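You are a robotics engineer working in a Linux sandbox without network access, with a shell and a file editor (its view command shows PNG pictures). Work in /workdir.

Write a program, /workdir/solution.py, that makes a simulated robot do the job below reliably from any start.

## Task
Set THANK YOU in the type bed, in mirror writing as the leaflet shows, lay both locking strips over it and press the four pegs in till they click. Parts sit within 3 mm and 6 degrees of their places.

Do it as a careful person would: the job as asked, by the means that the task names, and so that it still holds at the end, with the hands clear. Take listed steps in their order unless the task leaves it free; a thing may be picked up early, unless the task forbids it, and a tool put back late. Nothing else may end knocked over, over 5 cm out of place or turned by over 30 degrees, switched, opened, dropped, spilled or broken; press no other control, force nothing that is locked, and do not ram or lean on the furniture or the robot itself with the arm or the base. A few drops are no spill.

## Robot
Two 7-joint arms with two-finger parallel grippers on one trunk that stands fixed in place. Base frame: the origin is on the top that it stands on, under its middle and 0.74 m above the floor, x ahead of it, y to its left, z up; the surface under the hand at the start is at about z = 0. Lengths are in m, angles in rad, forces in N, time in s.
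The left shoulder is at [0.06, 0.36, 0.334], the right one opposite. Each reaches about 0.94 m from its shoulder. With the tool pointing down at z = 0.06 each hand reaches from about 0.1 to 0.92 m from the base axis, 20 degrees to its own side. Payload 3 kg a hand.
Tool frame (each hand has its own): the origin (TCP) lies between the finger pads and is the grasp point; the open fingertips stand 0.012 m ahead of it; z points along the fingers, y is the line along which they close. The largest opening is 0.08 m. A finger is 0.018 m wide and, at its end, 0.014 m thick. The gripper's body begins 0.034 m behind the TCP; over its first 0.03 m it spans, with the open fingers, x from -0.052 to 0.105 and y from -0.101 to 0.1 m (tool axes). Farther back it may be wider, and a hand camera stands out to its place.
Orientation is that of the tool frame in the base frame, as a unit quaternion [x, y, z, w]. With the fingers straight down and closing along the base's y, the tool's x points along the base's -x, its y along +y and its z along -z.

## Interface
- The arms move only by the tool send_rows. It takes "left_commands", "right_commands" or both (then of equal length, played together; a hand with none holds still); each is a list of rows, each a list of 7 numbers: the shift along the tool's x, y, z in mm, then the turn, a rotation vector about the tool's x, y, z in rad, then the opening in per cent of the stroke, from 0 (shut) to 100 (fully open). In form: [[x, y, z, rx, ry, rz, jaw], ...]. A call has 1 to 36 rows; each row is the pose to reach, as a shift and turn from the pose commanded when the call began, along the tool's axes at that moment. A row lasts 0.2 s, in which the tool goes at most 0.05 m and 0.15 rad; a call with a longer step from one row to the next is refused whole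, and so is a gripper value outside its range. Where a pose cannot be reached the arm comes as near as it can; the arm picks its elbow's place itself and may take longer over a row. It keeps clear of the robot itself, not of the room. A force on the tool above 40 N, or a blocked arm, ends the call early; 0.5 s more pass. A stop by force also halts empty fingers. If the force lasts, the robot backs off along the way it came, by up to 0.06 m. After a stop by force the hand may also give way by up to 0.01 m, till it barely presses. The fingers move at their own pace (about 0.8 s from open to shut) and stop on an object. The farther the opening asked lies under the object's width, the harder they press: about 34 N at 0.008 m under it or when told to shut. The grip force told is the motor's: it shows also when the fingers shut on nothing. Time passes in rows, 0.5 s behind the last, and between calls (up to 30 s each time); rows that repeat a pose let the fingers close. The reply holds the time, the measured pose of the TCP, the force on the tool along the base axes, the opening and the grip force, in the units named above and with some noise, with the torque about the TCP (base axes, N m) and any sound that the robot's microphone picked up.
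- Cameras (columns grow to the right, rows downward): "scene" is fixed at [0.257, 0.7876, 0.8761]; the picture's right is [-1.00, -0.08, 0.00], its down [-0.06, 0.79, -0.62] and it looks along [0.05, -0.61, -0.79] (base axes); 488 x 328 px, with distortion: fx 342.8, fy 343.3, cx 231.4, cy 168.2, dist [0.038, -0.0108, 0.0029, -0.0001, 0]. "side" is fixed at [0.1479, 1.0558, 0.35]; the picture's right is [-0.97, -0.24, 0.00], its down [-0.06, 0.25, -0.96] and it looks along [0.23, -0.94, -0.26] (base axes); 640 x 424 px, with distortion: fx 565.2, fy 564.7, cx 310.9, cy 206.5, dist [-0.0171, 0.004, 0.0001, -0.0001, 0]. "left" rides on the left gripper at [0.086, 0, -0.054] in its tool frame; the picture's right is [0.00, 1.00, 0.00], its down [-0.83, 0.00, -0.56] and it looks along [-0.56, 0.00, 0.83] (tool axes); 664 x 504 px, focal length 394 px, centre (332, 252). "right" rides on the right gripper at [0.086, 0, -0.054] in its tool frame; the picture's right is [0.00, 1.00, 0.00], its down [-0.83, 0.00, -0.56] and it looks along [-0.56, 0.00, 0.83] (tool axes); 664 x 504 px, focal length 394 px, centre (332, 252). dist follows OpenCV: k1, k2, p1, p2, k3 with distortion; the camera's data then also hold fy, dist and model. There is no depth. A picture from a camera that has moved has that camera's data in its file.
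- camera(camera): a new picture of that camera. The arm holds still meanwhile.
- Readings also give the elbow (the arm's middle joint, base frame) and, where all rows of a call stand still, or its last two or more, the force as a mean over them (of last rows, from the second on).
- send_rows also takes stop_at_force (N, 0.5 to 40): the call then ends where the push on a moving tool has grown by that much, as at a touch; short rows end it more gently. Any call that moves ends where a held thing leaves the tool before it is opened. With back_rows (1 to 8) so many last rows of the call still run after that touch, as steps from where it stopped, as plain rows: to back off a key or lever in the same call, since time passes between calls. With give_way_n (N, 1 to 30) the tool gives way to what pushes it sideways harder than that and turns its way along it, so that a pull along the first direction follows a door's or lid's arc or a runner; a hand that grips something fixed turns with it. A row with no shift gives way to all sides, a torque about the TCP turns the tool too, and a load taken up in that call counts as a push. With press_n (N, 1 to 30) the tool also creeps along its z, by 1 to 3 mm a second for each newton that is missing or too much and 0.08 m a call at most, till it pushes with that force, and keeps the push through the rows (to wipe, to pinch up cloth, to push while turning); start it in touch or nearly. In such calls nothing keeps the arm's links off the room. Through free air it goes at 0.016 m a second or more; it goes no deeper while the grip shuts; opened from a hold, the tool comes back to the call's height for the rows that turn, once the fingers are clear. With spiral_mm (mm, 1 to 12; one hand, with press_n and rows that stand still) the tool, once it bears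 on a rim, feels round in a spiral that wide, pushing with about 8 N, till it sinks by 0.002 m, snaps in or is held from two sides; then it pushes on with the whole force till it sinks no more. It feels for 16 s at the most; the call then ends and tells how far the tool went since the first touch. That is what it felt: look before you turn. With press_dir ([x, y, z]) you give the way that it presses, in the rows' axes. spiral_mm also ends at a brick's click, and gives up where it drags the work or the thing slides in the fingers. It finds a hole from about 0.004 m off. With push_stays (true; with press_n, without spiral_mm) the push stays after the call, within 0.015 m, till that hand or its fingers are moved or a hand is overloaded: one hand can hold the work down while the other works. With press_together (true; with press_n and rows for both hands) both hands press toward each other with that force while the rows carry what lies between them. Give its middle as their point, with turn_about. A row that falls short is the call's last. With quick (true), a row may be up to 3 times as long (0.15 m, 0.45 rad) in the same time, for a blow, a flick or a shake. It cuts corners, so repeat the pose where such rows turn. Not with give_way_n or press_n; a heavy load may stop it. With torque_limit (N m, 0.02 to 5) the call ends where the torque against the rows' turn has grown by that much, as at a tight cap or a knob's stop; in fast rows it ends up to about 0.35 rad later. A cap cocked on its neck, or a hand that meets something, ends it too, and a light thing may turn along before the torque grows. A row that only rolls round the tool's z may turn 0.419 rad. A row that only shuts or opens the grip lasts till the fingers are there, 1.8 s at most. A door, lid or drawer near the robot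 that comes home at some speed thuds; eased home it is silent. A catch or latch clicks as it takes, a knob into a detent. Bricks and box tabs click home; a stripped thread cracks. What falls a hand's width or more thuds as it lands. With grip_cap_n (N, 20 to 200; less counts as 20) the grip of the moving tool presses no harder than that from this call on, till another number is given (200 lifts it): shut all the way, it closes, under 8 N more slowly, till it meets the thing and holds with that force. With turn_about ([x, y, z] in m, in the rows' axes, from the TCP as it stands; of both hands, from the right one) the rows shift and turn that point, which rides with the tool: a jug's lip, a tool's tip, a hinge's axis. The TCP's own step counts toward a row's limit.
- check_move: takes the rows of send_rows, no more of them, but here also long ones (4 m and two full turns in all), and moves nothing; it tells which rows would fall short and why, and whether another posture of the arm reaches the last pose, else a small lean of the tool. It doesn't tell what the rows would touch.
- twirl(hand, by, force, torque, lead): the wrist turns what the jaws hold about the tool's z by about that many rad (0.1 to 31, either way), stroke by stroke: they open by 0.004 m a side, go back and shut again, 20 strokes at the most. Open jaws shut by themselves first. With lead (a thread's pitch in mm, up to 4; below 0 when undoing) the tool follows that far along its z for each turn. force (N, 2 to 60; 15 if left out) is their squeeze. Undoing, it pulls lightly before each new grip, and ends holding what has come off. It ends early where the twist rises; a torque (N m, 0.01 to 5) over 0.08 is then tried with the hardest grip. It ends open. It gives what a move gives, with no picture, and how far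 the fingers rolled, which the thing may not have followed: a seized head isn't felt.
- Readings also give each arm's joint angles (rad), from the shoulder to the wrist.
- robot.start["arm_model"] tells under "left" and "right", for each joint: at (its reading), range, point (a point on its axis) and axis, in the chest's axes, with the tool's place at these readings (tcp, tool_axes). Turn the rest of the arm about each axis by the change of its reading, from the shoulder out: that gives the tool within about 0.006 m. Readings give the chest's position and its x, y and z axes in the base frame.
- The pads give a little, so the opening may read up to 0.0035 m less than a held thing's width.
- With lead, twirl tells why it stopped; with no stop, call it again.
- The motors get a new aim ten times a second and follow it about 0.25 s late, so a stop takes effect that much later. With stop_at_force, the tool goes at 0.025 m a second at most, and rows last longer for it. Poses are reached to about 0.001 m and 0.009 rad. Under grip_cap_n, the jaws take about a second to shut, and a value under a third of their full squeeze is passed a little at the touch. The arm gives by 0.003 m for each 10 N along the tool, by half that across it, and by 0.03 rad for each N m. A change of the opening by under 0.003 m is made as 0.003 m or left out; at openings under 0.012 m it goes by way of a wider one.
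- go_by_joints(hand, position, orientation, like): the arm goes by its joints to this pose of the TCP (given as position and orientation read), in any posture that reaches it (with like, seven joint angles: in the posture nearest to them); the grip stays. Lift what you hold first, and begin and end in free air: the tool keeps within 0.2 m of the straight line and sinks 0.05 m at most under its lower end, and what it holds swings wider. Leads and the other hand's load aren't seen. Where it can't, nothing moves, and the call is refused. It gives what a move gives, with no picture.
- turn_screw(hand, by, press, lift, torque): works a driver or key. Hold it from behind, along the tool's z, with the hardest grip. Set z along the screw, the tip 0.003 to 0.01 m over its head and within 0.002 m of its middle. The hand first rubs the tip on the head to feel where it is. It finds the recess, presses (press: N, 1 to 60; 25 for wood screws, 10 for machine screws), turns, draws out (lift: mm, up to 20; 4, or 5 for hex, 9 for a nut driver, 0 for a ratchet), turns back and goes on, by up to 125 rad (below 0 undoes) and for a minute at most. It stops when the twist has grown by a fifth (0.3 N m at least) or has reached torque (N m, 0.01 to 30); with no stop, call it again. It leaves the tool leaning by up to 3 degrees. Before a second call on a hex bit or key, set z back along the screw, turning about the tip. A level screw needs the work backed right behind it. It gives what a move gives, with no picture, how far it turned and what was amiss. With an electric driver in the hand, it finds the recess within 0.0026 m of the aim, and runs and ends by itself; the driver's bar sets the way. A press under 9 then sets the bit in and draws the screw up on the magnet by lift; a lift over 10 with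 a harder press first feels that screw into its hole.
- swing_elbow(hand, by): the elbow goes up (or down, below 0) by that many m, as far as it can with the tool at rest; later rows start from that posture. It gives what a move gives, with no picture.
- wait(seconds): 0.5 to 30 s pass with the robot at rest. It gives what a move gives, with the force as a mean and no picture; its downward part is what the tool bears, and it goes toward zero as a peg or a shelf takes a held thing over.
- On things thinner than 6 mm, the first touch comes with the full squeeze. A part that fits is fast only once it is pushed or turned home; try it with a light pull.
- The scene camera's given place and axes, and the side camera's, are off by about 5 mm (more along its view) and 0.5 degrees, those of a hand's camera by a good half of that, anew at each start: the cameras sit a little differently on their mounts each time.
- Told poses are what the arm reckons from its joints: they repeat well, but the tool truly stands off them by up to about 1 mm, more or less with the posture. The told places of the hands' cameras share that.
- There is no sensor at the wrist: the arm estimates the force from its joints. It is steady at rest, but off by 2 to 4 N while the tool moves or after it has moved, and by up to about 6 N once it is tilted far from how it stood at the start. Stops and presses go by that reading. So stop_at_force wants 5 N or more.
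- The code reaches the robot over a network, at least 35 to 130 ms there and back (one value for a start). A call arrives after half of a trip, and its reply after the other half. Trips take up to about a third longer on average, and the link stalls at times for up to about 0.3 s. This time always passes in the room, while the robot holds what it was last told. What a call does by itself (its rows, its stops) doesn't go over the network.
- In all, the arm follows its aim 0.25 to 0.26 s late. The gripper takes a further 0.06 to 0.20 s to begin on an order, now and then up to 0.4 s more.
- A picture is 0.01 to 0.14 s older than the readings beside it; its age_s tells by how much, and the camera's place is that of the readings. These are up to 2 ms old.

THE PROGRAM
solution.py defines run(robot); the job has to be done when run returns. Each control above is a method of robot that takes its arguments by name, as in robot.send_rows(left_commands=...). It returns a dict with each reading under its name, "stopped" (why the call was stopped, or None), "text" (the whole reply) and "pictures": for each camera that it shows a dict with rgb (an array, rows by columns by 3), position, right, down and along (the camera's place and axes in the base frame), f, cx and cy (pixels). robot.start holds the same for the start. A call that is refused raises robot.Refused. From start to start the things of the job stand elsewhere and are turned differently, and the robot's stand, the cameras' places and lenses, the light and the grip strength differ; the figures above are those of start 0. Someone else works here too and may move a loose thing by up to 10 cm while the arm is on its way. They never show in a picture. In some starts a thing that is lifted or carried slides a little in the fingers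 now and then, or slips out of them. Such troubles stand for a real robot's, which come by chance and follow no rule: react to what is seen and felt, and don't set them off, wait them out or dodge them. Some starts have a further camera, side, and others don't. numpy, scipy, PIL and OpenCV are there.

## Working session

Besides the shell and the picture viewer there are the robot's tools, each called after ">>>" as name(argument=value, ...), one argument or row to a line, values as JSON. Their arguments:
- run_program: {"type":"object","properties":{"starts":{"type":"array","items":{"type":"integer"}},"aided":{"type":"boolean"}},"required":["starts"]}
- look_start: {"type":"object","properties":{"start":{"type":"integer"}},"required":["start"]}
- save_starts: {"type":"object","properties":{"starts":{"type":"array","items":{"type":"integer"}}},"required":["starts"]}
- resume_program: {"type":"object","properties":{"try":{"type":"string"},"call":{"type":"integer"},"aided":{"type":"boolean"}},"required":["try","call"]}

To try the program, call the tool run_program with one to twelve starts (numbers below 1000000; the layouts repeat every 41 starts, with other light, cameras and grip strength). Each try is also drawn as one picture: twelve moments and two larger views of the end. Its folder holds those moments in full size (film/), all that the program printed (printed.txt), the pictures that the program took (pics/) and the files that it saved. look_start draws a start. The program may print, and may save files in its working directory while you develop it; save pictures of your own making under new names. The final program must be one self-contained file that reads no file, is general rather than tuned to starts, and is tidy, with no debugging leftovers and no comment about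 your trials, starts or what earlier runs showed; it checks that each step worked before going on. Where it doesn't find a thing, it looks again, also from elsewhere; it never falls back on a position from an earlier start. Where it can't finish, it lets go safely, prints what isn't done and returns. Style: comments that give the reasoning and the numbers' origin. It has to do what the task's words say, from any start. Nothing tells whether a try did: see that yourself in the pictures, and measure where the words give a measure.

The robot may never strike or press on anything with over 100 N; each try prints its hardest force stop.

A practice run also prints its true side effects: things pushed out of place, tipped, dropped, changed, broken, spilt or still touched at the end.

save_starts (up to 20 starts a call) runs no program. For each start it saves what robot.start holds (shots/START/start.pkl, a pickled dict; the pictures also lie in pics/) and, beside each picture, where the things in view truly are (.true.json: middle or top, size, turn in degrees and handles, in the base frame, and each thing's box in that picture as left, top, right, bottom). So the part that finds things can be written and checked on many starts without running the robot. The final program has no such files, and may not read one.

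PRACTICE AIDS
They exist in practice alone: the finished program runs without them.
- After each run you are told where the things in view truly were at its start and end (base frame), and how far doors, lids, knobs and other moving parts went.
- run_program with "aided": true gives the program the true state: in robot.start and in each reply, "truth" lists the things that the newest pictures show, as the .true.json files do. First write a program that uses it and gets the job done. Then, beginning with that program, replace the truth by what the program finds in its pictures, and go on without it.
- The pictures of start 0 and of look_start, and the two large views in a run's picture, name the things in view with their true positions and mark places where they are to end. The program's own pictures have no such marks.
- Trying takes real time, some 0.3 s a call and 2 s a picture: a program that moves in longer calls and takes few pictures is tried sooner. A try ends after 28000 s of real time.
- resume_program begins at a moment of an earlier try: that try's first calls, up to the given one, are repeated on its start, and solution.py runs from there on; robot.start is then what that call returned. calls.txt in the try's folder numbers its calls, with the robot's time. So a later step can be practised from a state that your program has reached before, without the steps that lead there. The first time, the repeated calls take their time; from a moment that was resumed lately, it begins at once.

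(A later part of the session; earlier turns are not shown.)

View /workdir/pics/m.png

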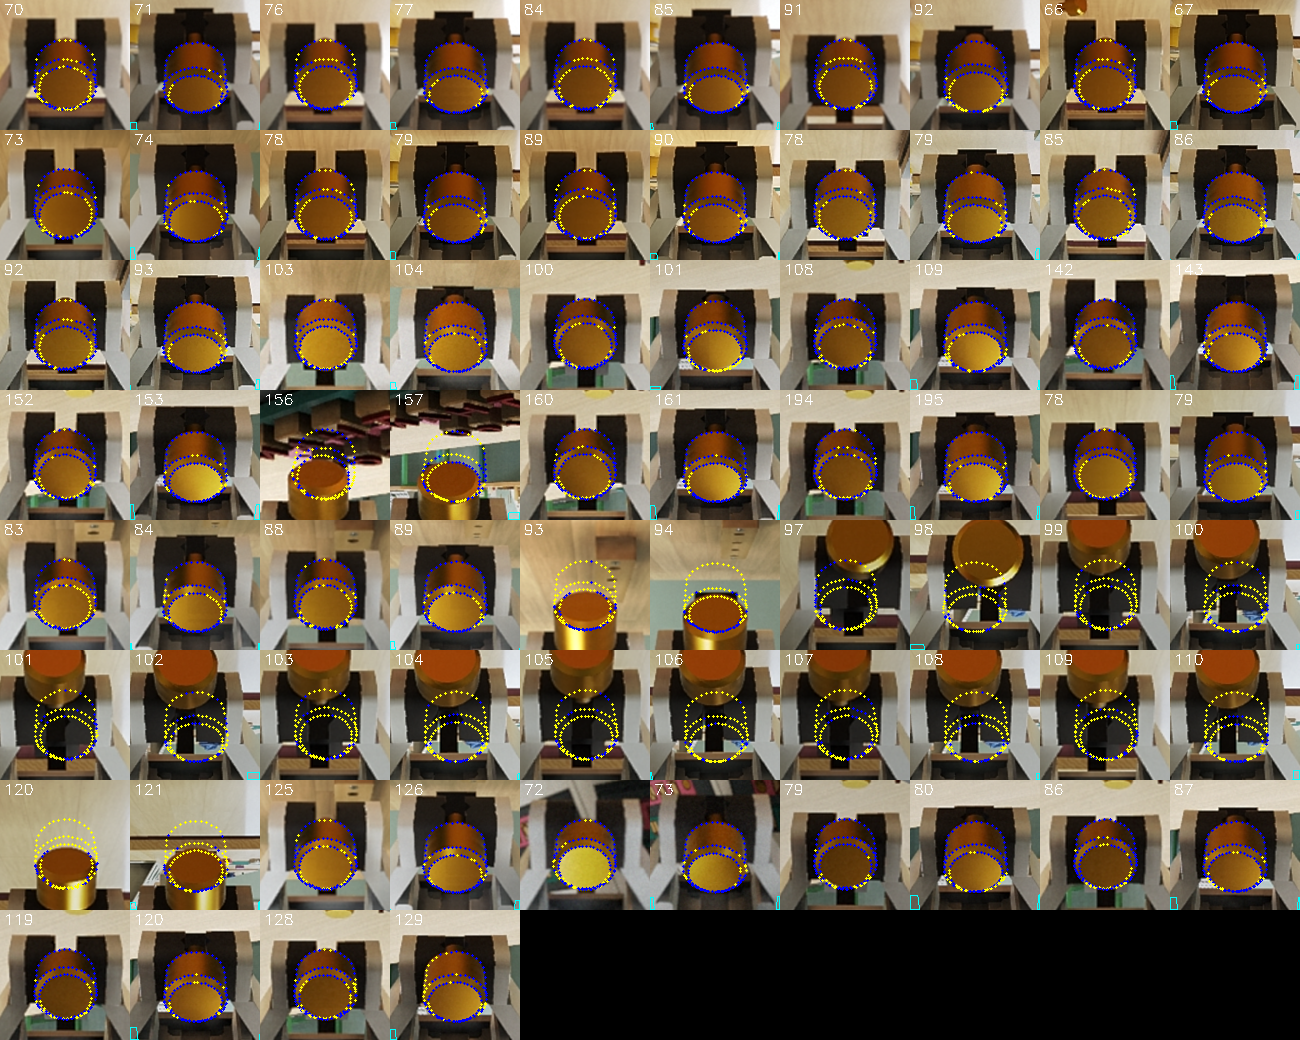

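```bash
cd /workdir && ls . src dev && wc -l src/* && cat src/p1*
```

```text
.:
dev
pics
runs
shots
solution.py
src
start0
summ.py

dev:
ba.py
ba2.py
base0.py
beds.pkl
beds.py
build.py
cal7.npy
elb.py
feas.py
lg.sh
lib.py
m1.py
m2.py
mock.py
mont.py
plot.py
pr.py
pr2.py
resume.py
src_v020
sum.py
t1.py
t2.py
t3.py
t4.py
t5.py
t6.py
t7.py
t8.py
t9.py
tail_collect.py
tail_log.py
tail_probe.py
tail_save.py
tail_x.py
truth.py
util.py

src:
p1_geometry.py
p2_arm.py
p3_vision.py
p4_plan.py
p5_job.py
   377 src/p1_geometry.py
   411 src/p2_arm.py
   619 src/p3_vision.py
   221 src/p4_plan.py
   486 src/p5_job.py
  2114 total
"""Set THANK YOU in the type bed, lay both locking strips over it and peg them down.

Outline:
  1. The hand cameras look over the table and find the bed, the leaflet and the parts.
     Each camera's mount is then calibrated on the bed's pockets.
  2. The blocks, the strips and the pegs go in, in the leaflet's order. Every part is
     measured just before it is gripped, again in the fingers together with its place, and
     once more after it is let go.
  3. A part that no arm can take straight to its place is first put down in a free spot.
  4. The pegs lie on their sides: one hand holds the shank and the other takes the head.

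Lengths are in m unless multiplied by MM. Sizes of the parts, the hand and the stand were
measured in calibrated hand-camera pictures, to about 0.2 mm for the parts and 3 mm for the rest.
"""
import itertools
from collections import namedtuple
from contextlib import suppress
from functools import cache, cached_property

import cv2
import numpy as np
from scipy.ndimage import gaussian_filter1d
from scipy.optimize import least_squares
from scipy.sparse.csgraph import dijkstra
from scipy.spatial.distance import cdist
from scipy.spatial.transform import Rotation

MM = 1e-3
DEG = np.pi / 180
SIDES = ("left", "right")


class Setback(Exception):
    """A step did not work out. The job looks at the table again and tries anew."""


class Refusal(Setback):
    """The robot did not take a command."""


class Unreachable(Setback):
    """No hand can take a part where it lies."""


class Lost(Setback):
    """A part is not where it should be; it was last known to be at `place`."""

    def __init__(self, part, place, reason):
        super().__init__(f"{part} {reason}")
        self.part, self.place = part, place


# ---------------------------------------------------------------- poses (4 x 4 matrices)

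def shift(x=0.0, y=0.0, z=0.0):
    pose = np.eye(4)
    pose[:3, 3] = x, y, z
    return pose


def turn(axis, angle):
    i, j = {"x": (1, 2), "y": (2, 0), "z": (0, 1)}[axis]
    pose = np.eye(4)
    pose[i, i] = pose[j, j] = np.cos(angle)
    pose[j, i], pose[i, j] = np.sin(angle), -np.sin(angle)
    return pose


def from_twist(twist):
    """Pose from a shift and a rotation vector."""
    pose = shift(*twist[:3])
    pose[:3, :3] = cv2.Rodrigues(np.array(twist[3:6], float))[0]
    return pose


def to_twist(pose):
    return np.r_[pose[:3, 3], Rotation.from_matrix(pose[:3, :3]).as_rotvec()]


def inverse(pose):
    result = np.eye(4)
    result[:3, :3] = pose[:3, :3].T
    result[:3, 3] = -pose[:3, :3].T @ pose[:3, 3]
    return result


def apply(pose, points):
    return np.asarray(points, float) @ pose[:3, :3].T + pose[:3, 3]


def apart(a, b):
    """Distance and angle between two poses."""
    twist = to_twist(inverse(a) @ b)
    return np.linalg.norm(twist[:3]), np.linalg.norm(twist[3:])


def wrap(angle):
    return (angle + np.pi) % (2 * np.pi) - np.pi


def flat(x, y, yaw=0.0, z=0.0):
    return shift(x, y, z) @ turn("z", yaw)


def heading(pose):
    return np.arctan2(pose[1, 0], pose[0, 0])


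def tool_pose(position, yaw=0.0, pitch=0.0):
    """Fingers down. At yaw 0 the camera is on the robot's side; a positive pitch raises it."""
    return shift(*position) @ turn("z", yaw) @ turn("y", pitch) @ np.diag([-1.0, 1.0, -1.0, 1.0])


def lean(tool):
    """The angle by which the fingers are off straight down."""
    return np.arccos(np.clip(-tool[2, 2], -1, 1))


def between(a, b, step=0.03, turn_step=0.12):
    """Poses along the straight way from a (left out) to b."""
    twist = to_twist(inverse(a) @ b)
    count = max(np.linalg.norm(twist[:3]) / step, np.linalg.norm(twist[3:]) / turn_step, 1)
    count = int(np.ceil(count))
    return [a @ from_twist(twist * k / count) for k in range(1, count + 1)]


# ---------------------------------------------------------------- the things of the job
# Bed frame: origin on the table under its middle, x along the rows to the reader's right,
# y toward the long row. Blocks and strips: origin in the middle of the underside, a block's
# y is its letter's "up". Pegs: origin under the head, z toward the head's top.

BED_SIZE = (220 * MM, 124 * MM)
BED_TOP = 22 * MM
POCKET_SIZE = (25 * MM, 29 * MM)
POCKET_DEPTH = 10 * MM
PITCH = 30 * MM
ROW_Y = {"long": 29 * MM, "short": -29 * MM}
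SOCKET_TOP = BED_TOP + 4 * MM
SOCKET_RADII = (4.6 * MM, 9.85 * MM)
# The leaflet's view from above, left to right: both words run backwards.
ROW_TEXT = {"long": "KNAHT", "short": "UOY"}
HOLE_X = {"long": 90 * MM, "short": 60 * MM}

FOOT = (24 * MM, 28 * MM, 14 * MM)
BODY = (20 * MM, 24 * MM, 35 * MM)
BLOCK_TOP = 38 * MM
LETTER_TOP = BED_TOP - POCKET_DEPTH + BLOCK_TOP
STRIP_LENGTH = {"long": 204 * MM, "short": 144 * MM}
STRIP_WIDTH, STRIP_THICK = 38 * MM, 8 * MM
WINDOW = (21.5 * MM, 25.5 * MM)
HEAD_RADIUS, SHANK_RADIUS, PEG_HALF = 9 * MM, 4 * MM, 12 * MM
RACK_SIZE = (170 * MM, 30 * MM, 20 * MM)
LEAFLET_WIDTH, LEAFLET_HEIGHT, LEAFLET_LEAN = 0.42, 0.265, 28 * DEG


def pocket_places(row):
    count = len(ROW_TEXT[row])
    return [((k - (count - 1) / 2) * PITCH, ROW_Y[row]) for k in range(count)]


LETTER_PLACE = {letter: shift(x, y, BED_TOP - POCKET_DEPTH) for row in ROW_TEXT
                for letter, (x, y) in zip(ROW_TEXT[row], pocket_places(row))}
STRIP_PLACE = {row: shift(0, y, SOCKET_TOP) for row, y in ROW_Y.items()}
PEG_PLACES = [STRIP_PLACE[row] @ shift(end * HOLE_X[row], 0, STRIP_THICK)
              for row in ROW_Y for end in (-1, 1)]

# A solid is a box with the given half sizes, grown all round by `pad`.
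Solid = namedtuple("Solid", "pose half pad")


def solid(pose, size, low=0.0, pad=0.0):
    """A box that stands on the frame's plane z = low and ends at z = size[2]."""
    half = np.array([size[0], size[1], size[2] - low]) / 2
    return Solid(pose @ shift(z=low + half[2]), half, pad)


def slab(size, heights, x=0.0, y=0.0):
    """The corners of a box."""
    return np.array([(x + i * size[0] / 2, y + j * size[1] / 2, z)
                     for i in (-1, 1) for j in (-1, 1) for z in heights])


def disc(radius, heights, x=0.0, y=0.0, corners=32):
    """Points on the rims of a cylinder."""
    return np.array([(x + radius * np.cos(a), y + radius * np.sin(a), z)
                     for a in np.arange(corners) * 2 * np.pi / corners for z in heights])


class Part:
    """A loose thing: a letter block (named by its letter), a strip ("long", "short") or a peg."""

    def __init__(self, name, pose, seen_from=np.inf):
        self.name = name
        self.kind = "peg" if name == "peg" else "strip" if name in ROW_Y else "block"
        self.pose = pose
        self.seen_from = seen_from   # the camera's distance when the pose was taken
        self.placed = False
        self.troubles = 0            # how often it could not be taken or set

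    def __str__(self):
        return {"peg": "a peg", "strip": f"the {self.name} strip"}.get(self.kind, f"block {self.name}")

    def off(self, pose):
        """How far it is from this pose, seen from above."""
        return np.linalg.norm(self.pose[:2, 3] - pose[:2, 3])

    def on_table(self):
        """Whether it rests on the table in one of the ways that a single picture can tell."""
        upright, height = self.pose[2, 2:]
        if self.kind != "peg":
            return upright > 0.997 and abs(height) < 3 * MM
        if abs(upright) > 0.997:
            return abs(height - PEG_HALF) < 3 * MM
        return abs(upright) < 0.08 and abs(height - HEAD_RADIUS) < 3 * MM

    def solids(self, pose=None, pad=0.0):
        pose = self.pose if pose is None else pose
        if self.kind == "block":
            return [solid(pose, FOOT, pad=pad), solid(pose, (*BODY[:2], BLOCK_TOP), pad=pad)]
        if self.kind == "strip":
            return [solid(pose, (STRIP_LENGTH[self.name], STRIP_WIDTH, STRIP_THICK), pad=pad)]
        return [solid(pose, (2 * HEAD_RADIUS, 2 * HEAD_RADIUS, PEG_HALF), pad=pad),
                solid(pose, (2 * SHANK_RADIUS, 2 * SHANK_RADIUS, 0), -PEG_HALF, pad)]

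    def points(self):
        """Points along the part's edges, in its own frame, to test it against other things."""
        if self.kind == "peg":
            return np.vstack([disc(HEAD_RADIUS, (0, PEG_HALF), corners=8),
                              disc(SHANK_RADIUS, [-PEG_HALF], corners=8)])
        points = []
        for box in self.solids(np.eye(4)):
            steps = [np.linspace(-h, h, int(h / (12 * MM)) + 2) for h in box.half]
            points += list(apply(box.pose, list(itertools.product(*steps))))
        return np.array(points)


# ---------------------------------------------------------------- the hand and the stand

FINGER_TIP = 12 * MM
CAMERA_IN_TOOL = np.array([[0, -0.8263, -0.5633, 0.086], [1, 0, 0, 0],
                           [0, -0.5633, 0.8263, -0.054], [0, 0, 0, 1]])
LOOK_DOWN = np.arctan2(0.5633, 0.8263)  # the pitch at which the camera looks straight down


def grid_spheres(xs, ys, zs, radius):
    return [(x, y, z, radius) for x in xs for y in ys for z in zs]


# Spheres (x, y, z, radius; mm, tool axes) that fill the hand. A finger's y counts from its pad.
FINGER_SPHERES = MM * np.array(
    grid_spheres((-6, 0, 6), (3, 11.5), (9, -2), 3) + grid_spheres((-4, 4), (13,), (-11,), 6)
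    + grid_spheres((-4, 4), (19,), (-22,), 8))
HAND_SPHERES = MM * np.array(
    grid_spheres((-11, 11), range(-92, 93, 23), (-44,), 10)          # underside of the body
    + grid_spheres((0,), range(-80, 81, 32), (-66, -100), 23)        # body
    + grid_spheres((-47,), (-14, 0, 14), (-50, -78), 6)              # box on the back
    + [(93, 0, -66, 20), (68, 0, -76, 9), (46, 0, -85, 9)]           # camera and its stalk
    + grid_spheres((0,), (0,), (-135, -175, -215, -255), 48)         # wrist
    + [(45, -45, -135, 28)])                                         # handle on the wrist


def hand_spheres(opening):
    finger = FINGER_SPHERES + [0, opening / 2, 0, 0]
    return np.vstack([finger, finger * [1, -1, 1, 1], HAND_SPHERES])


def stand_solids(shoulders):
    """The mast at the origin (foot, bracket, slanting pole) and the two arms' pedestals.
    The robot will not let a hand within 0.1 m of a pedestal's axis."""
    pad = 5 * MM
    solids = [Solid(shift(z=0.01), np.array([0.01, 0.01, 0.035]), 0.04 + pad),
              solid(shift(-0.015), (0.17, 0.054, 0.109), 0.087, 2 * MM),
              Solid(shift(z=0.1) @ turn("y", -0.23) @ shift(z=0.4), np.array([0, 0, 0.4]), 0.025)]
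    for x, y, z in shoulders:
        solids += [Solid(shift(x, y, z / 2), np.array([0, 0, z / 2]), 0.097 + pad),
                   Solid(shift(x, y, z), np.zeros(3), 0.105 + pad),
                   solid(shift(x - 0.07, y), (0.17, 0.19, 0.02), pad=pad),
                   solid(shift(x - 0.07, y), (0.15, 0.14, 0.09), pad=pad)]
    return solids


def leaflet_solids(leaflet):
    """The leaning board and the wall. The frame lies under the middle of the board's front
    edge, with y toward the wall, which is 0.21 m behind that edge and bears a pin board
    and, from 0.85 m up, a shelf."""
    length = LEAFLET_HEIGHT / np.cos(LEAFLET_LEAN)
    board = leaflet @ turn("x", -LEAFLET_LEAN) @ shift(y=0.005)
    return [solid(board, (LEAFLET_WIDTH, 0.01, length), pad=7 * MM),
            solid(leaflet @ shift(y=0.13), (LEAFLET_WIDTH, 0.1, 0.14), pad=7 * MM),
            solid(leaflet @ shift(y=0.1), (LEAFLET_WIDTH, 0.2, 0.004), pad=3 * MM),
            solid(leaflet @ shift(y=0.68), (4.0, 1.0, 2.0), -1.0),
            solid(leaflet @ shift(y=0.45), (4.0, 1.0, 2.0), 0.84)]


class Obstacles:
    """Solids and spheres, stacked for quick distance tests."""

    def __init__(self, solids, spheres=None):
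        frames = np.array([inverse(s.pose) for s in solids])
        self.axes = frames[:, :3, :3].transpose(0, 2, 1)
        self.offsets = frames[:, None, :3, 3]
        self.halves = np.array([s.half for s in solids])[:, None]
        self.pads = np.array([s.pad for s in solids])[:, None]
        self.spheres = spheres

    def distances(self, points):
        """From each point to the nearest obstacle; negative inside one."""
        beyond = np.abs(points @ self.axes + self.offsets) - self.halves
        outside = np.sqrt((np.maximum(beyond, 0) ** 2).sum(2)) + np.minimum(beyond.max(2), 0)
        nearest = (outside - self.pads).min(0)
        if self.spheres is None:
            return nearest
        return np.minimum(nearest, (cdist(points, self.spheres[:, :3]) - self.spheres[:, 3]).min(1))

    def gap(self, spheres):
        return (self.distances(spheres[:, :3]) - spheres[:, 3]).min()

    def let_see(self, eye, points):
        """Which of the points have a free line of sight. The obstacles are drawn 7 mm too large."""
        lines = np.linspace(np.atleast_2d(points), eye, 60)[2:]
        return (self.distances(lines.reshape(-1, 3)).reshape(len(lines), -1) > -7 * MM).all(0)


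def sphere_gap(a, b):
    return (cdist(a[:, :3], b[:, :3]) - a[:, 3:] - b[:, 3]).min()


def moved_spheres(pose, spheres):
    return np.c_[apply(pose, spheres[:, :3]), spheres[:, 3]]


def as_spheres(points, radius=0.0):
    return np.c_[points, np.full(len(points), radius)]


class Table:
    """What is known of the work place."""

    def __init__(self, stand):
        self.stand = stand
        self.bed = self.leaflet = self.rack = None
        self.parts = []

    def part_at(self, name, place):
        """The part that has been set at this place of the bed, if any."""
        return next((part for part in self.parts if part.placed and part.name == name
                     and apart(part.pose, self.bed @ place)[0] < 0.01), None)

    def known(self, name, pose):
        """The listed part that a sighting is of, if any. Pegs differ by their places alone."""
        return next((part for part in self.parts
                     if part.name == name and (name != "peg" or part.off(pose) < 0.017)), None)

    def tall_solids(self):
        return self.stand + ([] if self.leaflet is None else leaflet_solids(self.leaflet))

    def spots(self, middle, half_size):
        """Points of the open table top, 4 cm apart, in a box with the bed's axes."""
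        xs, ys = (np.linspace(-half, half, round(half / 0.02) + 1) for half in half_size)
        frame = flat(*middle[:2], heading(self.bed))
        spots = apply(frame, list(itertools.product(xs, ys, [0])))
        return spots[Obstacles(self.tall_solids()).distances(spots + [0, 0, 0.01]) > 0]

    def solids(self, without=()):
        solids = self.tall_solids()
        if self.bed is not None:
            solids.append(solid(self.bed, (*BED_SIZE, BED_TOP)))
            solids += [solid(self.bed @ shift(*place[:2, 3]), (0.02, 0.02, SOCKET_TOP))
                       for place in PEG_PLACES]
            # Ink tins and a carton are kept along the wall, on both sides of the leaflet.
            solids += [solid(self.bed @ shift(x, 0.45), (0.6, 0.3, 0.08)) for x in (-0.75, 0.75)]
        if self.rack is not None:
            solids.append(solid(self.rack, RACK_SIZE, pad=MM))
        for part in self.parts:
            if part not in without:
                solids += part.solids()
        return solids
```

```bash
cd /workdir && cat src/p2*
```

```text
# ---------------------------------------------------------------- one arm

class Kinematics:
    """An arm's joints, from the robot's own arm model."""

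    # Kept from the joints' ends, in rad; the elbow is close to its end in all near work.
    MARGIN = np.array([0.1, 0.1, 0.1, 0.03, 0.1, 0.1, 0.08])
    # How far each joint moves the hand or its load at most, in m for each rad.
    LEVERS = np.array([0.7, 0.7, 0.6, 0.55, 0.25, 0.25, 0.25])

    def __init__(self, model, chest):
        self.zero = np.array(model["at"])
        self.low, self.high = np.array(model["range"]).T + [self.MARGIN, -self.MARGIN]
        self.low[3] = 0.75   # with less bend at the elbow the arm is stretched and not exact
        self.points = apply(chest, model["point"])
        self.axes = np.array(model["axis"]) @ chest[:3, :3].T
        self.axes /= np.linalg.norm(self.axes, axis=1, keepdims=True)
        self.cross = np.array([np.cross(np.eye(3), axis) for axis in self.axes])
        self.tool = shift(*model["tcp"])
        self.tool[:3, :3] = Rotation.from_matrix(np.array(model["tool_axes"]).T).as_matrix()
        self.tool = chest @ self.tool
        self.shoulder = self.points[0]
        # The left arm's readings count the other way round the upright axes.
        self.sense = np.sign(self.axes[0, 2])

    def forward(self, joints):
        """The tool's pose, and a point and the direction of each joint's axis."""
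        change = (joints - self.zero)[:, None, None]
        links = np.tile(np.eye(4), (8, 1, 1))
        links[1:, :3, :3] += (np.sin(change) * self.cross
                              + (1 - np.cos(change)) * (self.cross @ self.cross))
        links[1:, :3, 3] = self.points - (links[1:, :3, :3] @ self.points[..., None])[..., 0]
        for k in range(2, 8):
            links[k] = links[k - 1] @ links[k]
        points = (links[:7, :3, :3] @ self.points[..., None])[..., 0] + links[:7, :3, 3]
        axes = (links[:7, :3, :3] @ self.axes[..., None])[..., 0]
        return links[7] @ self.tool, points, axes

    def solve(self, joints, goal, moving=1):
        """Joints for this pose, found from the given ones by least joint motion, or None."""
        last = np.inf
        for _ in range(25):
            pose, points, axes = self.forward(joints)
            error = np.concatenate([goal[:3, 3] - pose[:3, 3],
                                    cv2.Rodrigues(goal[:3, :3] @ pose[:3, :3].T)[0][:, 0]])
            size = np.linalg.norm(error)
            if size < 5e-4:
                return joints
            if abs(size - last) < 0.01 * size:
                break
            jacobian = np.vstack([np.cross(axes, pose[:3, 3] - points).T, axes.T]) * moving
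            step = jacobian.T @ np.linalg.solve(jacobian @ jacobian.T + 1e-4 * np.eye(6), error)
            joints = (joints + step / max(1.0, np.abs(step).max() / 0.5)).clip(self.low, self.high)
            last = size
        return None

    def trace(self, joints, goal):
        """The joints after rows along the straight way to the goal, or None. The robot follows
        rows with the least joint motion too."""
        for pose in between(self.forward(joints)[0], goal, 0.06, 0.3):
            joints = self.solve(joints, pose)
            if joints is None:
                break
        return joints

    def polar(self, pose):
        """Bearing and radius from the shoulder, and the tool's twist against that bearing,
        counted as the last joint has it."""
        x, y = pose[:2, 3] - self.shoulder[:2]
        bearing, middle = np.arctan2(y, x), self.sense * (self.low[6] + self.high[6]) / 2
        yaw = np.arctan2(-pose[1, 0] - pose[0, 1], pose[1, 1] - pose[0, 0])
        return bearing, np.hypot(x, y), wrap(yaw - bearing + middle) - middle

    def from_polar(self, bearing, radius, height, twist=0.0):
        x, y = self.shoulder[:2] + radius * np.array([np.cos(bearing), np.sin(bearing)])
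        return tool_pose((x, y, height), bearing + twist)

    def postures(self, goal, swung=False):
        """Joints for this pose: with the elbow upright, and if asked also swung to the sides."""
        bearing, _, twist = self.polar(goal)
        # A half-bent arm at the goal's bearing and twist is near every working posture.
        bent = np.array([self.sense * bearing, 0, 0, 2.3, 0, 0.84, -self.sense * twist])
        tries = [(bent, (1, 1, 0, 1, 1, 1, 1))]
        if swung:
            tries += [(bent + [elbow, 0.6, -elbow, 0, wrist, 0, -wrist], 1)
                      for elbow in (0.6, -0.6, 1.3, -1.3) for wrist in (0, 1.6, -1.6)]
        solutions = (self.solve(start.clip(self.low, self.high), goal, moving)
                     for start, moving in tries)
        return (joints for joints in solutions if joints is not None)

    def line(self, a, b, step=0.03):
        """Postures from a to b, all joints moving evenly, with the hand at most a step apart."""
        return np.linspace(a, b, int(abs(b - a) @ self.LEVERS / step) + 2)

    def waypoints(self, a, b):
        """Postures that may lead round something between two postures: above and behind each,
        folded up at its bearing, and random ones. The seed only makes a plan repeatable."""
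        found = []
        for joints in (a, b):
            pose = self.forward(joints)[0]
            bearing, _, twist = self.polar(pose)
            found += [self.trace(joints, shift(z=up) @ pose) for up in (0.04, 0.1, 0.2, 0.32)]
            found.append(self.trace(joints, pose @ shift(z=-0.07)))
            for radius, height in ((0.4, 0.18), (0.35, 0.34), (0.5, 0.2), (0.32, 0.55)):
                found += self.postures(self.from_polar(bearing, radius, height, twist))
        random = np.random.default_rng(0)
        scatter = random.normal((0, -0.25, 0, 0, 0, 0.25, 0), (0.4, 0.3, 0.2, 0.3, 0.3, 0.3, 0.5), (30, 7))
        return ([joints for joints in found if joints is not None],
                (np.linspace(a, b, 30) + scatter).clip(self.low, self.high))

    def spheres(self, joints, hand):
        """Spheres round the shoulder and upper arm (5), the elbow and forearm (8), and the hand."""
        pose, points, axes = self.forward(joints)
        shoulder, upper, elbow, wrist = points[1], points[2], points[3], points[5]
        centres = [shoulder + s * axes[1] for s in (-0.07, 0.07)]
        centres += [shoulder + s * (upper - shoulder) for s in (0.25, 0.5, 0.75)]
        centres += [elbow + s * axes[3] for s in (-0.06, 0.06)]
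        centres += [wrist - s * self.sense * axes[4] for s in (0.1, 0.2, 0.3)]
        centres += [wrist + s * axes[5] for s in (-0.03, 0.03, 0.075)]
        return np.vstack([as_spheres(centres, 0.06), moved_spheres(pose, hand)])

    def gap(self, obstacles, joints, hand=None):
        """Clearance of the arm, and the hand if one is given, from the obstacles, and of the hand
        from its own upper arm."""
        spheres = self.spheres(joints, HAND_SPHERES if hand is None else hand)
        return min(obstacles.gap(spheres[4:13] if hand is None else spheres[4:]),
                   sphere_gap(spheres[13:], spheres[:5]))


ARM_GAP = 0.04       # kept between the two arms; the robot itself stops them at about 0.02 m


class Arm:
    """Plans and commands the moves of one arm, and keeps track of what it holds.

    Rows swing the elbow sideways bit by bit, and the robot does not keep it off the room. So rows
    are used only for short straight moves, and all longer ways go by joints.
    """

    def __init__(self, job, side):
        self.job, self.side = job, side
        start = job.robot.start
        chest = shift(*start["chest position"])
        chest[:3, :3] = np.array(start["chest axes"]).T
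        self.model = Kinematics(start["arm_model"][side], chest)
        self.outward = 1 if side == "left" else -1   # the sign of y on its own side
        self.opening = self.width                    # as last asked for
        self.mount = np.eye(4)   # the camera's true place, seen from its told place
        self.bed = None          # the bed's pose as this arm reckons it
        self.held = None         # the part in the fingers
        self.grasp = None        # how it was taken
        self.in_hand = None      # and its pose in the tool frame
        self.failed = []         # tool poses that did not work in the present step

    def read(self, name):
        return np.array(self.job.reply[f"{self.side}_{name}"], float)

    @property
    def other(self):
        return next(arm for arm in self.job.arms if arm is not self)

    @property
    def pose(self):
        pose = shift(*self.read("position"))
        pose[:3, :3] = Rotation.from_quat(self.read("orientation")).as_matrix()
        return pose

    @property
    def joints(self):
        return self.read("joint angles")

    @property
    def width(self):
        return float(self.read("grip_width"))

    def has_failed(self, tool):
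        return any(np.linalg.norm(tool[:3, 3] - pose[:3, 3]) < 0.01 and apart(tool, pose)[1] < 0.1
                   for pose in self.failed)

    def strain(self, tool):
        """Lower for the poses that the arm takes with ease."""
        bearing, radius, twist = self.model.polar(tool)
        return 3 * lean(tool) + 0.1 * abs(twist) + 0.1 * abs(bearing) + abs(radius - 0.45)

    # -- commands

    def rows(self, poses):
        """Rows count from the measured pose, so each call makes up for the lag of the last."""
        origin, jaw = inverse(self.pose), float(np.clip(self.opening / 0.08 * 100, 0, 100))
        twists = [to_twist(origin @ pose) for pose in poses]
        return {f"{self.side}_commands": [[*(twist[:3] / MM).tolist(), *twist[3:].tolist(), jaw]
                                          for twist in twists]}

    def allows(self, poses):
        """Ask the robot whether it would get through these poses."""
        try:
            answer = self.job.robot.check_move(**self.rows(poses))
        except self.job.robot.Refused:
            return False
        return f"{self.side} hand would fall short" not in answer

    def command(self, control, **arguments):
        """Make a move and see that the load is still there. Returns why it stopped early, or None."""
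        stopped = self.job.call(control, **arguments)["stopped"]
        if self.held and not self.holds(self.grasp):
            part, self.held, place = self.held, None, self.pose[:3, 3]
            if place[2] < 0.09:   # it may have come to rest close by
                self.move(shift(z=0.04) @ self.pose)
            raise Lost(part, place, f"slipped out of the {self.side} hand")
        return stopped

    def send(self, poses, **options):
        """Run through these poses, one a row. Returns why the arm stopped early, or None."""
        # 20 rows turn less than half a turn, so their rotation vectors do not flip.
        for first in range(0, len(poses), 20):
            batch = poses[first:first + 20]
            lead_in = between(self.pose, batch[0], 0.045, 0.145)[:-1]
            if len(lead_in) > 1:
                return "it fell short"
            if stopped := self.command("send_rows", **self.rows(lead_in + batch), **options):
                return stopped
        return None

    def move(self, goal, step=0.03, **options):
        """Straight to the goal, and one row more to settle."""
        return self.send(between(self.pose, goal, step) + [goal], **options)

    def settle(self, goal):
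        """Friction in the joints leaves up to 1 mm; nudging halves that."""
        for _ in range(3):
            distance, angle = apart(self.pose, goal)
            if distance < 0.35 * MM and angle < 0.006:
                break
            self.move(goal)

    def swing(self, joints):
        """Move all joints evenly to this posture."""
        # The robot wants the tool within 0.2 m of a straight line; legs of 1.2 rad keep it so.
        legs = int(abs(joints - self.joints)[:6].max() / 1.2) + 1
        for end in np.linspace(self.joints, joints, legs + 1)[1:]:
            poses = [self.model.forward(each)[0] for each in self.model.line(self.joints, end)[1:]]
            goal = poses[-1]
            try:
                stopped = self.command(
                    "go_by_joints", hand=self.side, position=goal[:3, 3].tolist(), like=end.tolist(),
                    orientation=Rotation.from_matrix(goal[:3, :3]).as_quat().tolist())
            except Refusal:   # in tight places only rows will do
                stopped = self.send(poses) if self.allows(poses[:20]) else "the robot refused"
            distance, angle = apart(self.pose, goal)
            if stopped or distance > 0.01 or angle > 0.05:
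                raise Setback(f"the {self.side} hand did not get there: {stopped or 'it fell short'}")

    def set_jaw(self, opening):
        self.opening = opening
        self.send([self.pose] * 2)

    def holds(self, grasp):
        """The pads give, so the opening reads up to 3.5 mm under the part's width.
        In a skew grasp the part may turn to a narrower side."""
        least = 3 * MM if grasp.hold == "skew" else grasp.width - 4 * MM
        return least < self.width < grasp.width + 3 * MM

    def grip(self, part, grasp, in_hand):
        """Shut the jaws; returns whether they stopped at the part's width."""
        opening = self.opening
        self.set_jaw(0.0)
        if not self.holds(grasp):
            self.set_jaw(opening)
            return False
        # The pads have turned the part square to them and pushed it to the middle.
        x, _, z, _, swivel, _ = to_twist(in_hand @ grasp.tool)
        self.in_hand = shift(x, 0, z) @ turn("y", swivel) @ inverse(grasp.tool)
        self.held, self.grasp = part, grasp
        return True

    def release(self, opening=None):
        """Open the jaws. A force on the tool halts them; then the hand eases off and tries again."""
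        self.held, opening = None, opening or self.grasp.opening
        for _ in range(3):
            self.set_jaw(opening)
            if self.width > opening - 3.5 * MM:
                break
            self.move(shift(z=MM) @ self.pose)

    def look(self):
        picture = self.job.robot.camera(camera=self.side)["pictures"][self.side]
        return View(picture, self)

    # -- clearance

    def fingers(self):
        """The fingers as convex pieces in the base frame."""
        pad = slab((18 * MM, 15 * MM), (-5 * MM, FINGER_TIP), 0, 7 * MM)
        stem = np.vstack([slab((19 * MM, 13 * MM), [-3 * MM], 0, 9 * MM),
                          slab((24 * MM, 20 * MM), [-36 * MM], 0, 19 * MM)])
        return [apply(self.pose, (piece + [0, self.width / 2, 0]) * [1, sign, 1])
                for piece in (pad, stem) for sign in (-1, 1)]

    def hand(self):
        """Spheres of the hand and its load, in the tool frame."""
        spheres = hand_spheres(self.width)
        if self.held is None:
            return spheres
        return np.vstack([spheres, as_spheres(apply(self.in_hand, self.held.points()))])

    def spheres(self):
        """The whole arm as it stands."""
        return self.model.spheres(self.joints, self.hand())

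    def travel_obstacles(self, spheres=None):
        # Unseen or moved parts are allowed for by a slab over the whole table, a block high.
        slab = solid(np.eye(4), (4.0, 4.0, BLOCK_TOP), -1.0)
        return Obstacles(self.job.table.solids(without=[self.held, self.other.held]) + [slab],
                         spheres)

    def posture(self, obstacles, goal, then=None, swung=False):
        """Joints for the goal, from which rows can go on to `then`, with the arm 3 mm clear at
        both; None if there are none. The hand itself is the caller's concern."""
        for joints in self.model.postures(goal, swung):
            ends = [joints] if then is None else [joints, self.model.trace(joints, then)]
            if all(end is not None and self.model.gap(obstacles, end) > 3 * MM for end in ends):
                return joints
        return None

    # -- routes

    def route(self, final, obstacles):
        """The postures to pass on a free way to the final one, or None."""
        model, hand = self.model, self.hand()
        plain, scattered = model.waypoints(self.joints, final)
        stops = np.array([self.joints, final, *plain, *scattered])
        tight = [(model.forward(end)[0][:3, 3], model.gap(obstacles, end, hand)) for end in stops[:2]]

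        def surcharge(a, b):
            """A leg needs 12 mm of room and is better with 30 mm. Ends that are tighter than
            that are left and reached at a widening gap."""
            line, extra = model.line(a, b), 0
            for joints in np.roll(line, len(line) // 2, axis=0):
                place, gap = model.forward(joints)[0][:3, 3], model.gap(obstacles, joints, hand)
                widening = min(room - 1.5 * MM + (0.08 if room > 0 else 0.5) * np.linalg.norm(place - end)
                               for end, room in tight)
                if gap < min(12 * MM, widening):
                    return np.inf
                if gap < min(30 * MM, widening):
                    extra = 2
            return extra

        # A leg costs its time, counted in rad, with 0.6 for starting and stopping. Only the legs
        # of the shortest way are tested, until one way has passed whole.
        costs, tested = cdist(stops, stops, "chebyshev") + 0.6, set()
        costs[-len(scattered):] += 1
        while True:
            lengths, onward = dijkstra(costs.T, indices=1, return_predecessors=True)
            if np.isinf(lengths[0]):
                return None
            way = [0]
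            while way[-1] != 1:
                way.append(onward[way[-1]])
            leg = next((leg for leg in zip(way, way[1:]) if leg not in tested), None)
            if leg is None:
                return stops[way[1:]]
            tested.add(leg)
            costs[leg] += surcharge(*stops[list(leg)])

    def travel(self, goal, then=None, keep_free=None, make_room=True):
        """Go to a pose in free air, from which rows are to go on to the pose `then`. The other
        arm first makes room, also round the spheres of keep_free."""
        model, obstacles, hand = self.model, self.travel_obstacles(), self.hand()
        try:
            final = self.posture(obstacles, goal, then, swung=True)
            way = None if final is None else self.route(final, obstacles)
            if way is not None and make_room:
                corners = [self.joints, *way] + ([] if then is None else [model.trace(final, then)])
                swept = np.vstack([model.spheres(joints, hand) for a, b in zip(corners, corners[1:])
                                   for joints in model.line(a, b, 0.08)[1:]]
                                  + ([] if keep_free is None else [keep_free]))
                if sphere_gap(swept, self.other.spheres()) < ARM_GAP:
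                    self.other.park(swept)
            if way is None or not self.pass_other(final):
                raise Setback(f"the {self.side} hand has no free way to {goal[:3, 3].round(2)}")
            if then is not None and not self.allows([goal, then]):
                raise Setback(f"the {self.side} hand may not go to {then[:3, 3].round(2)}")
        except Lost:
            raise
        except Setback:
            self.failed += [goal] if then is None else [goal, then]
            raise

    def pass_other(self, final):
        """Take a way that leads past the other arm; returns whether there was one."""
        way = self.route(final, self.travel_obstacles(self.other.spheres() + [0, 0, 0, 0.01]))
        for joints in [] if way is None else way:
            self.swing(joints)
        return way is not None

    def park(self, keep_free=None):
        """Fold the arm up near its own shoulder, as clear of the given spheres as it can be."""
        present = self.other.spheres()
        keep_free = present if keep_free is None else np.vstack([keep_free, present])
        obstacles, hand, choices = self.travel_obstacles(), self.hand(), []
        for height, bearing in itertools.product((0.42, 0.25), (35, 0, 70, -30, 100, -55, 125)):
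            goal = self.model.from_polar(self.outward * bearing * DEG, 0.33, height)
            for joints in self.model.postures(goal):
                if self.model.gap(obstacles, joints, hand) > 0.025:
                    room = sphere_gap(self.model.spheres(joints, hand), keep_free)
                    choices.append((min(round(room, 2), 2 * ARM_GAP), joints))
        for _, joints in sorted(choices, key=lambda choice: -choice[0])[:4]:
            if abs(joints - self.joints).max() < 0.15 or self.pass_other(joints):
                return
```

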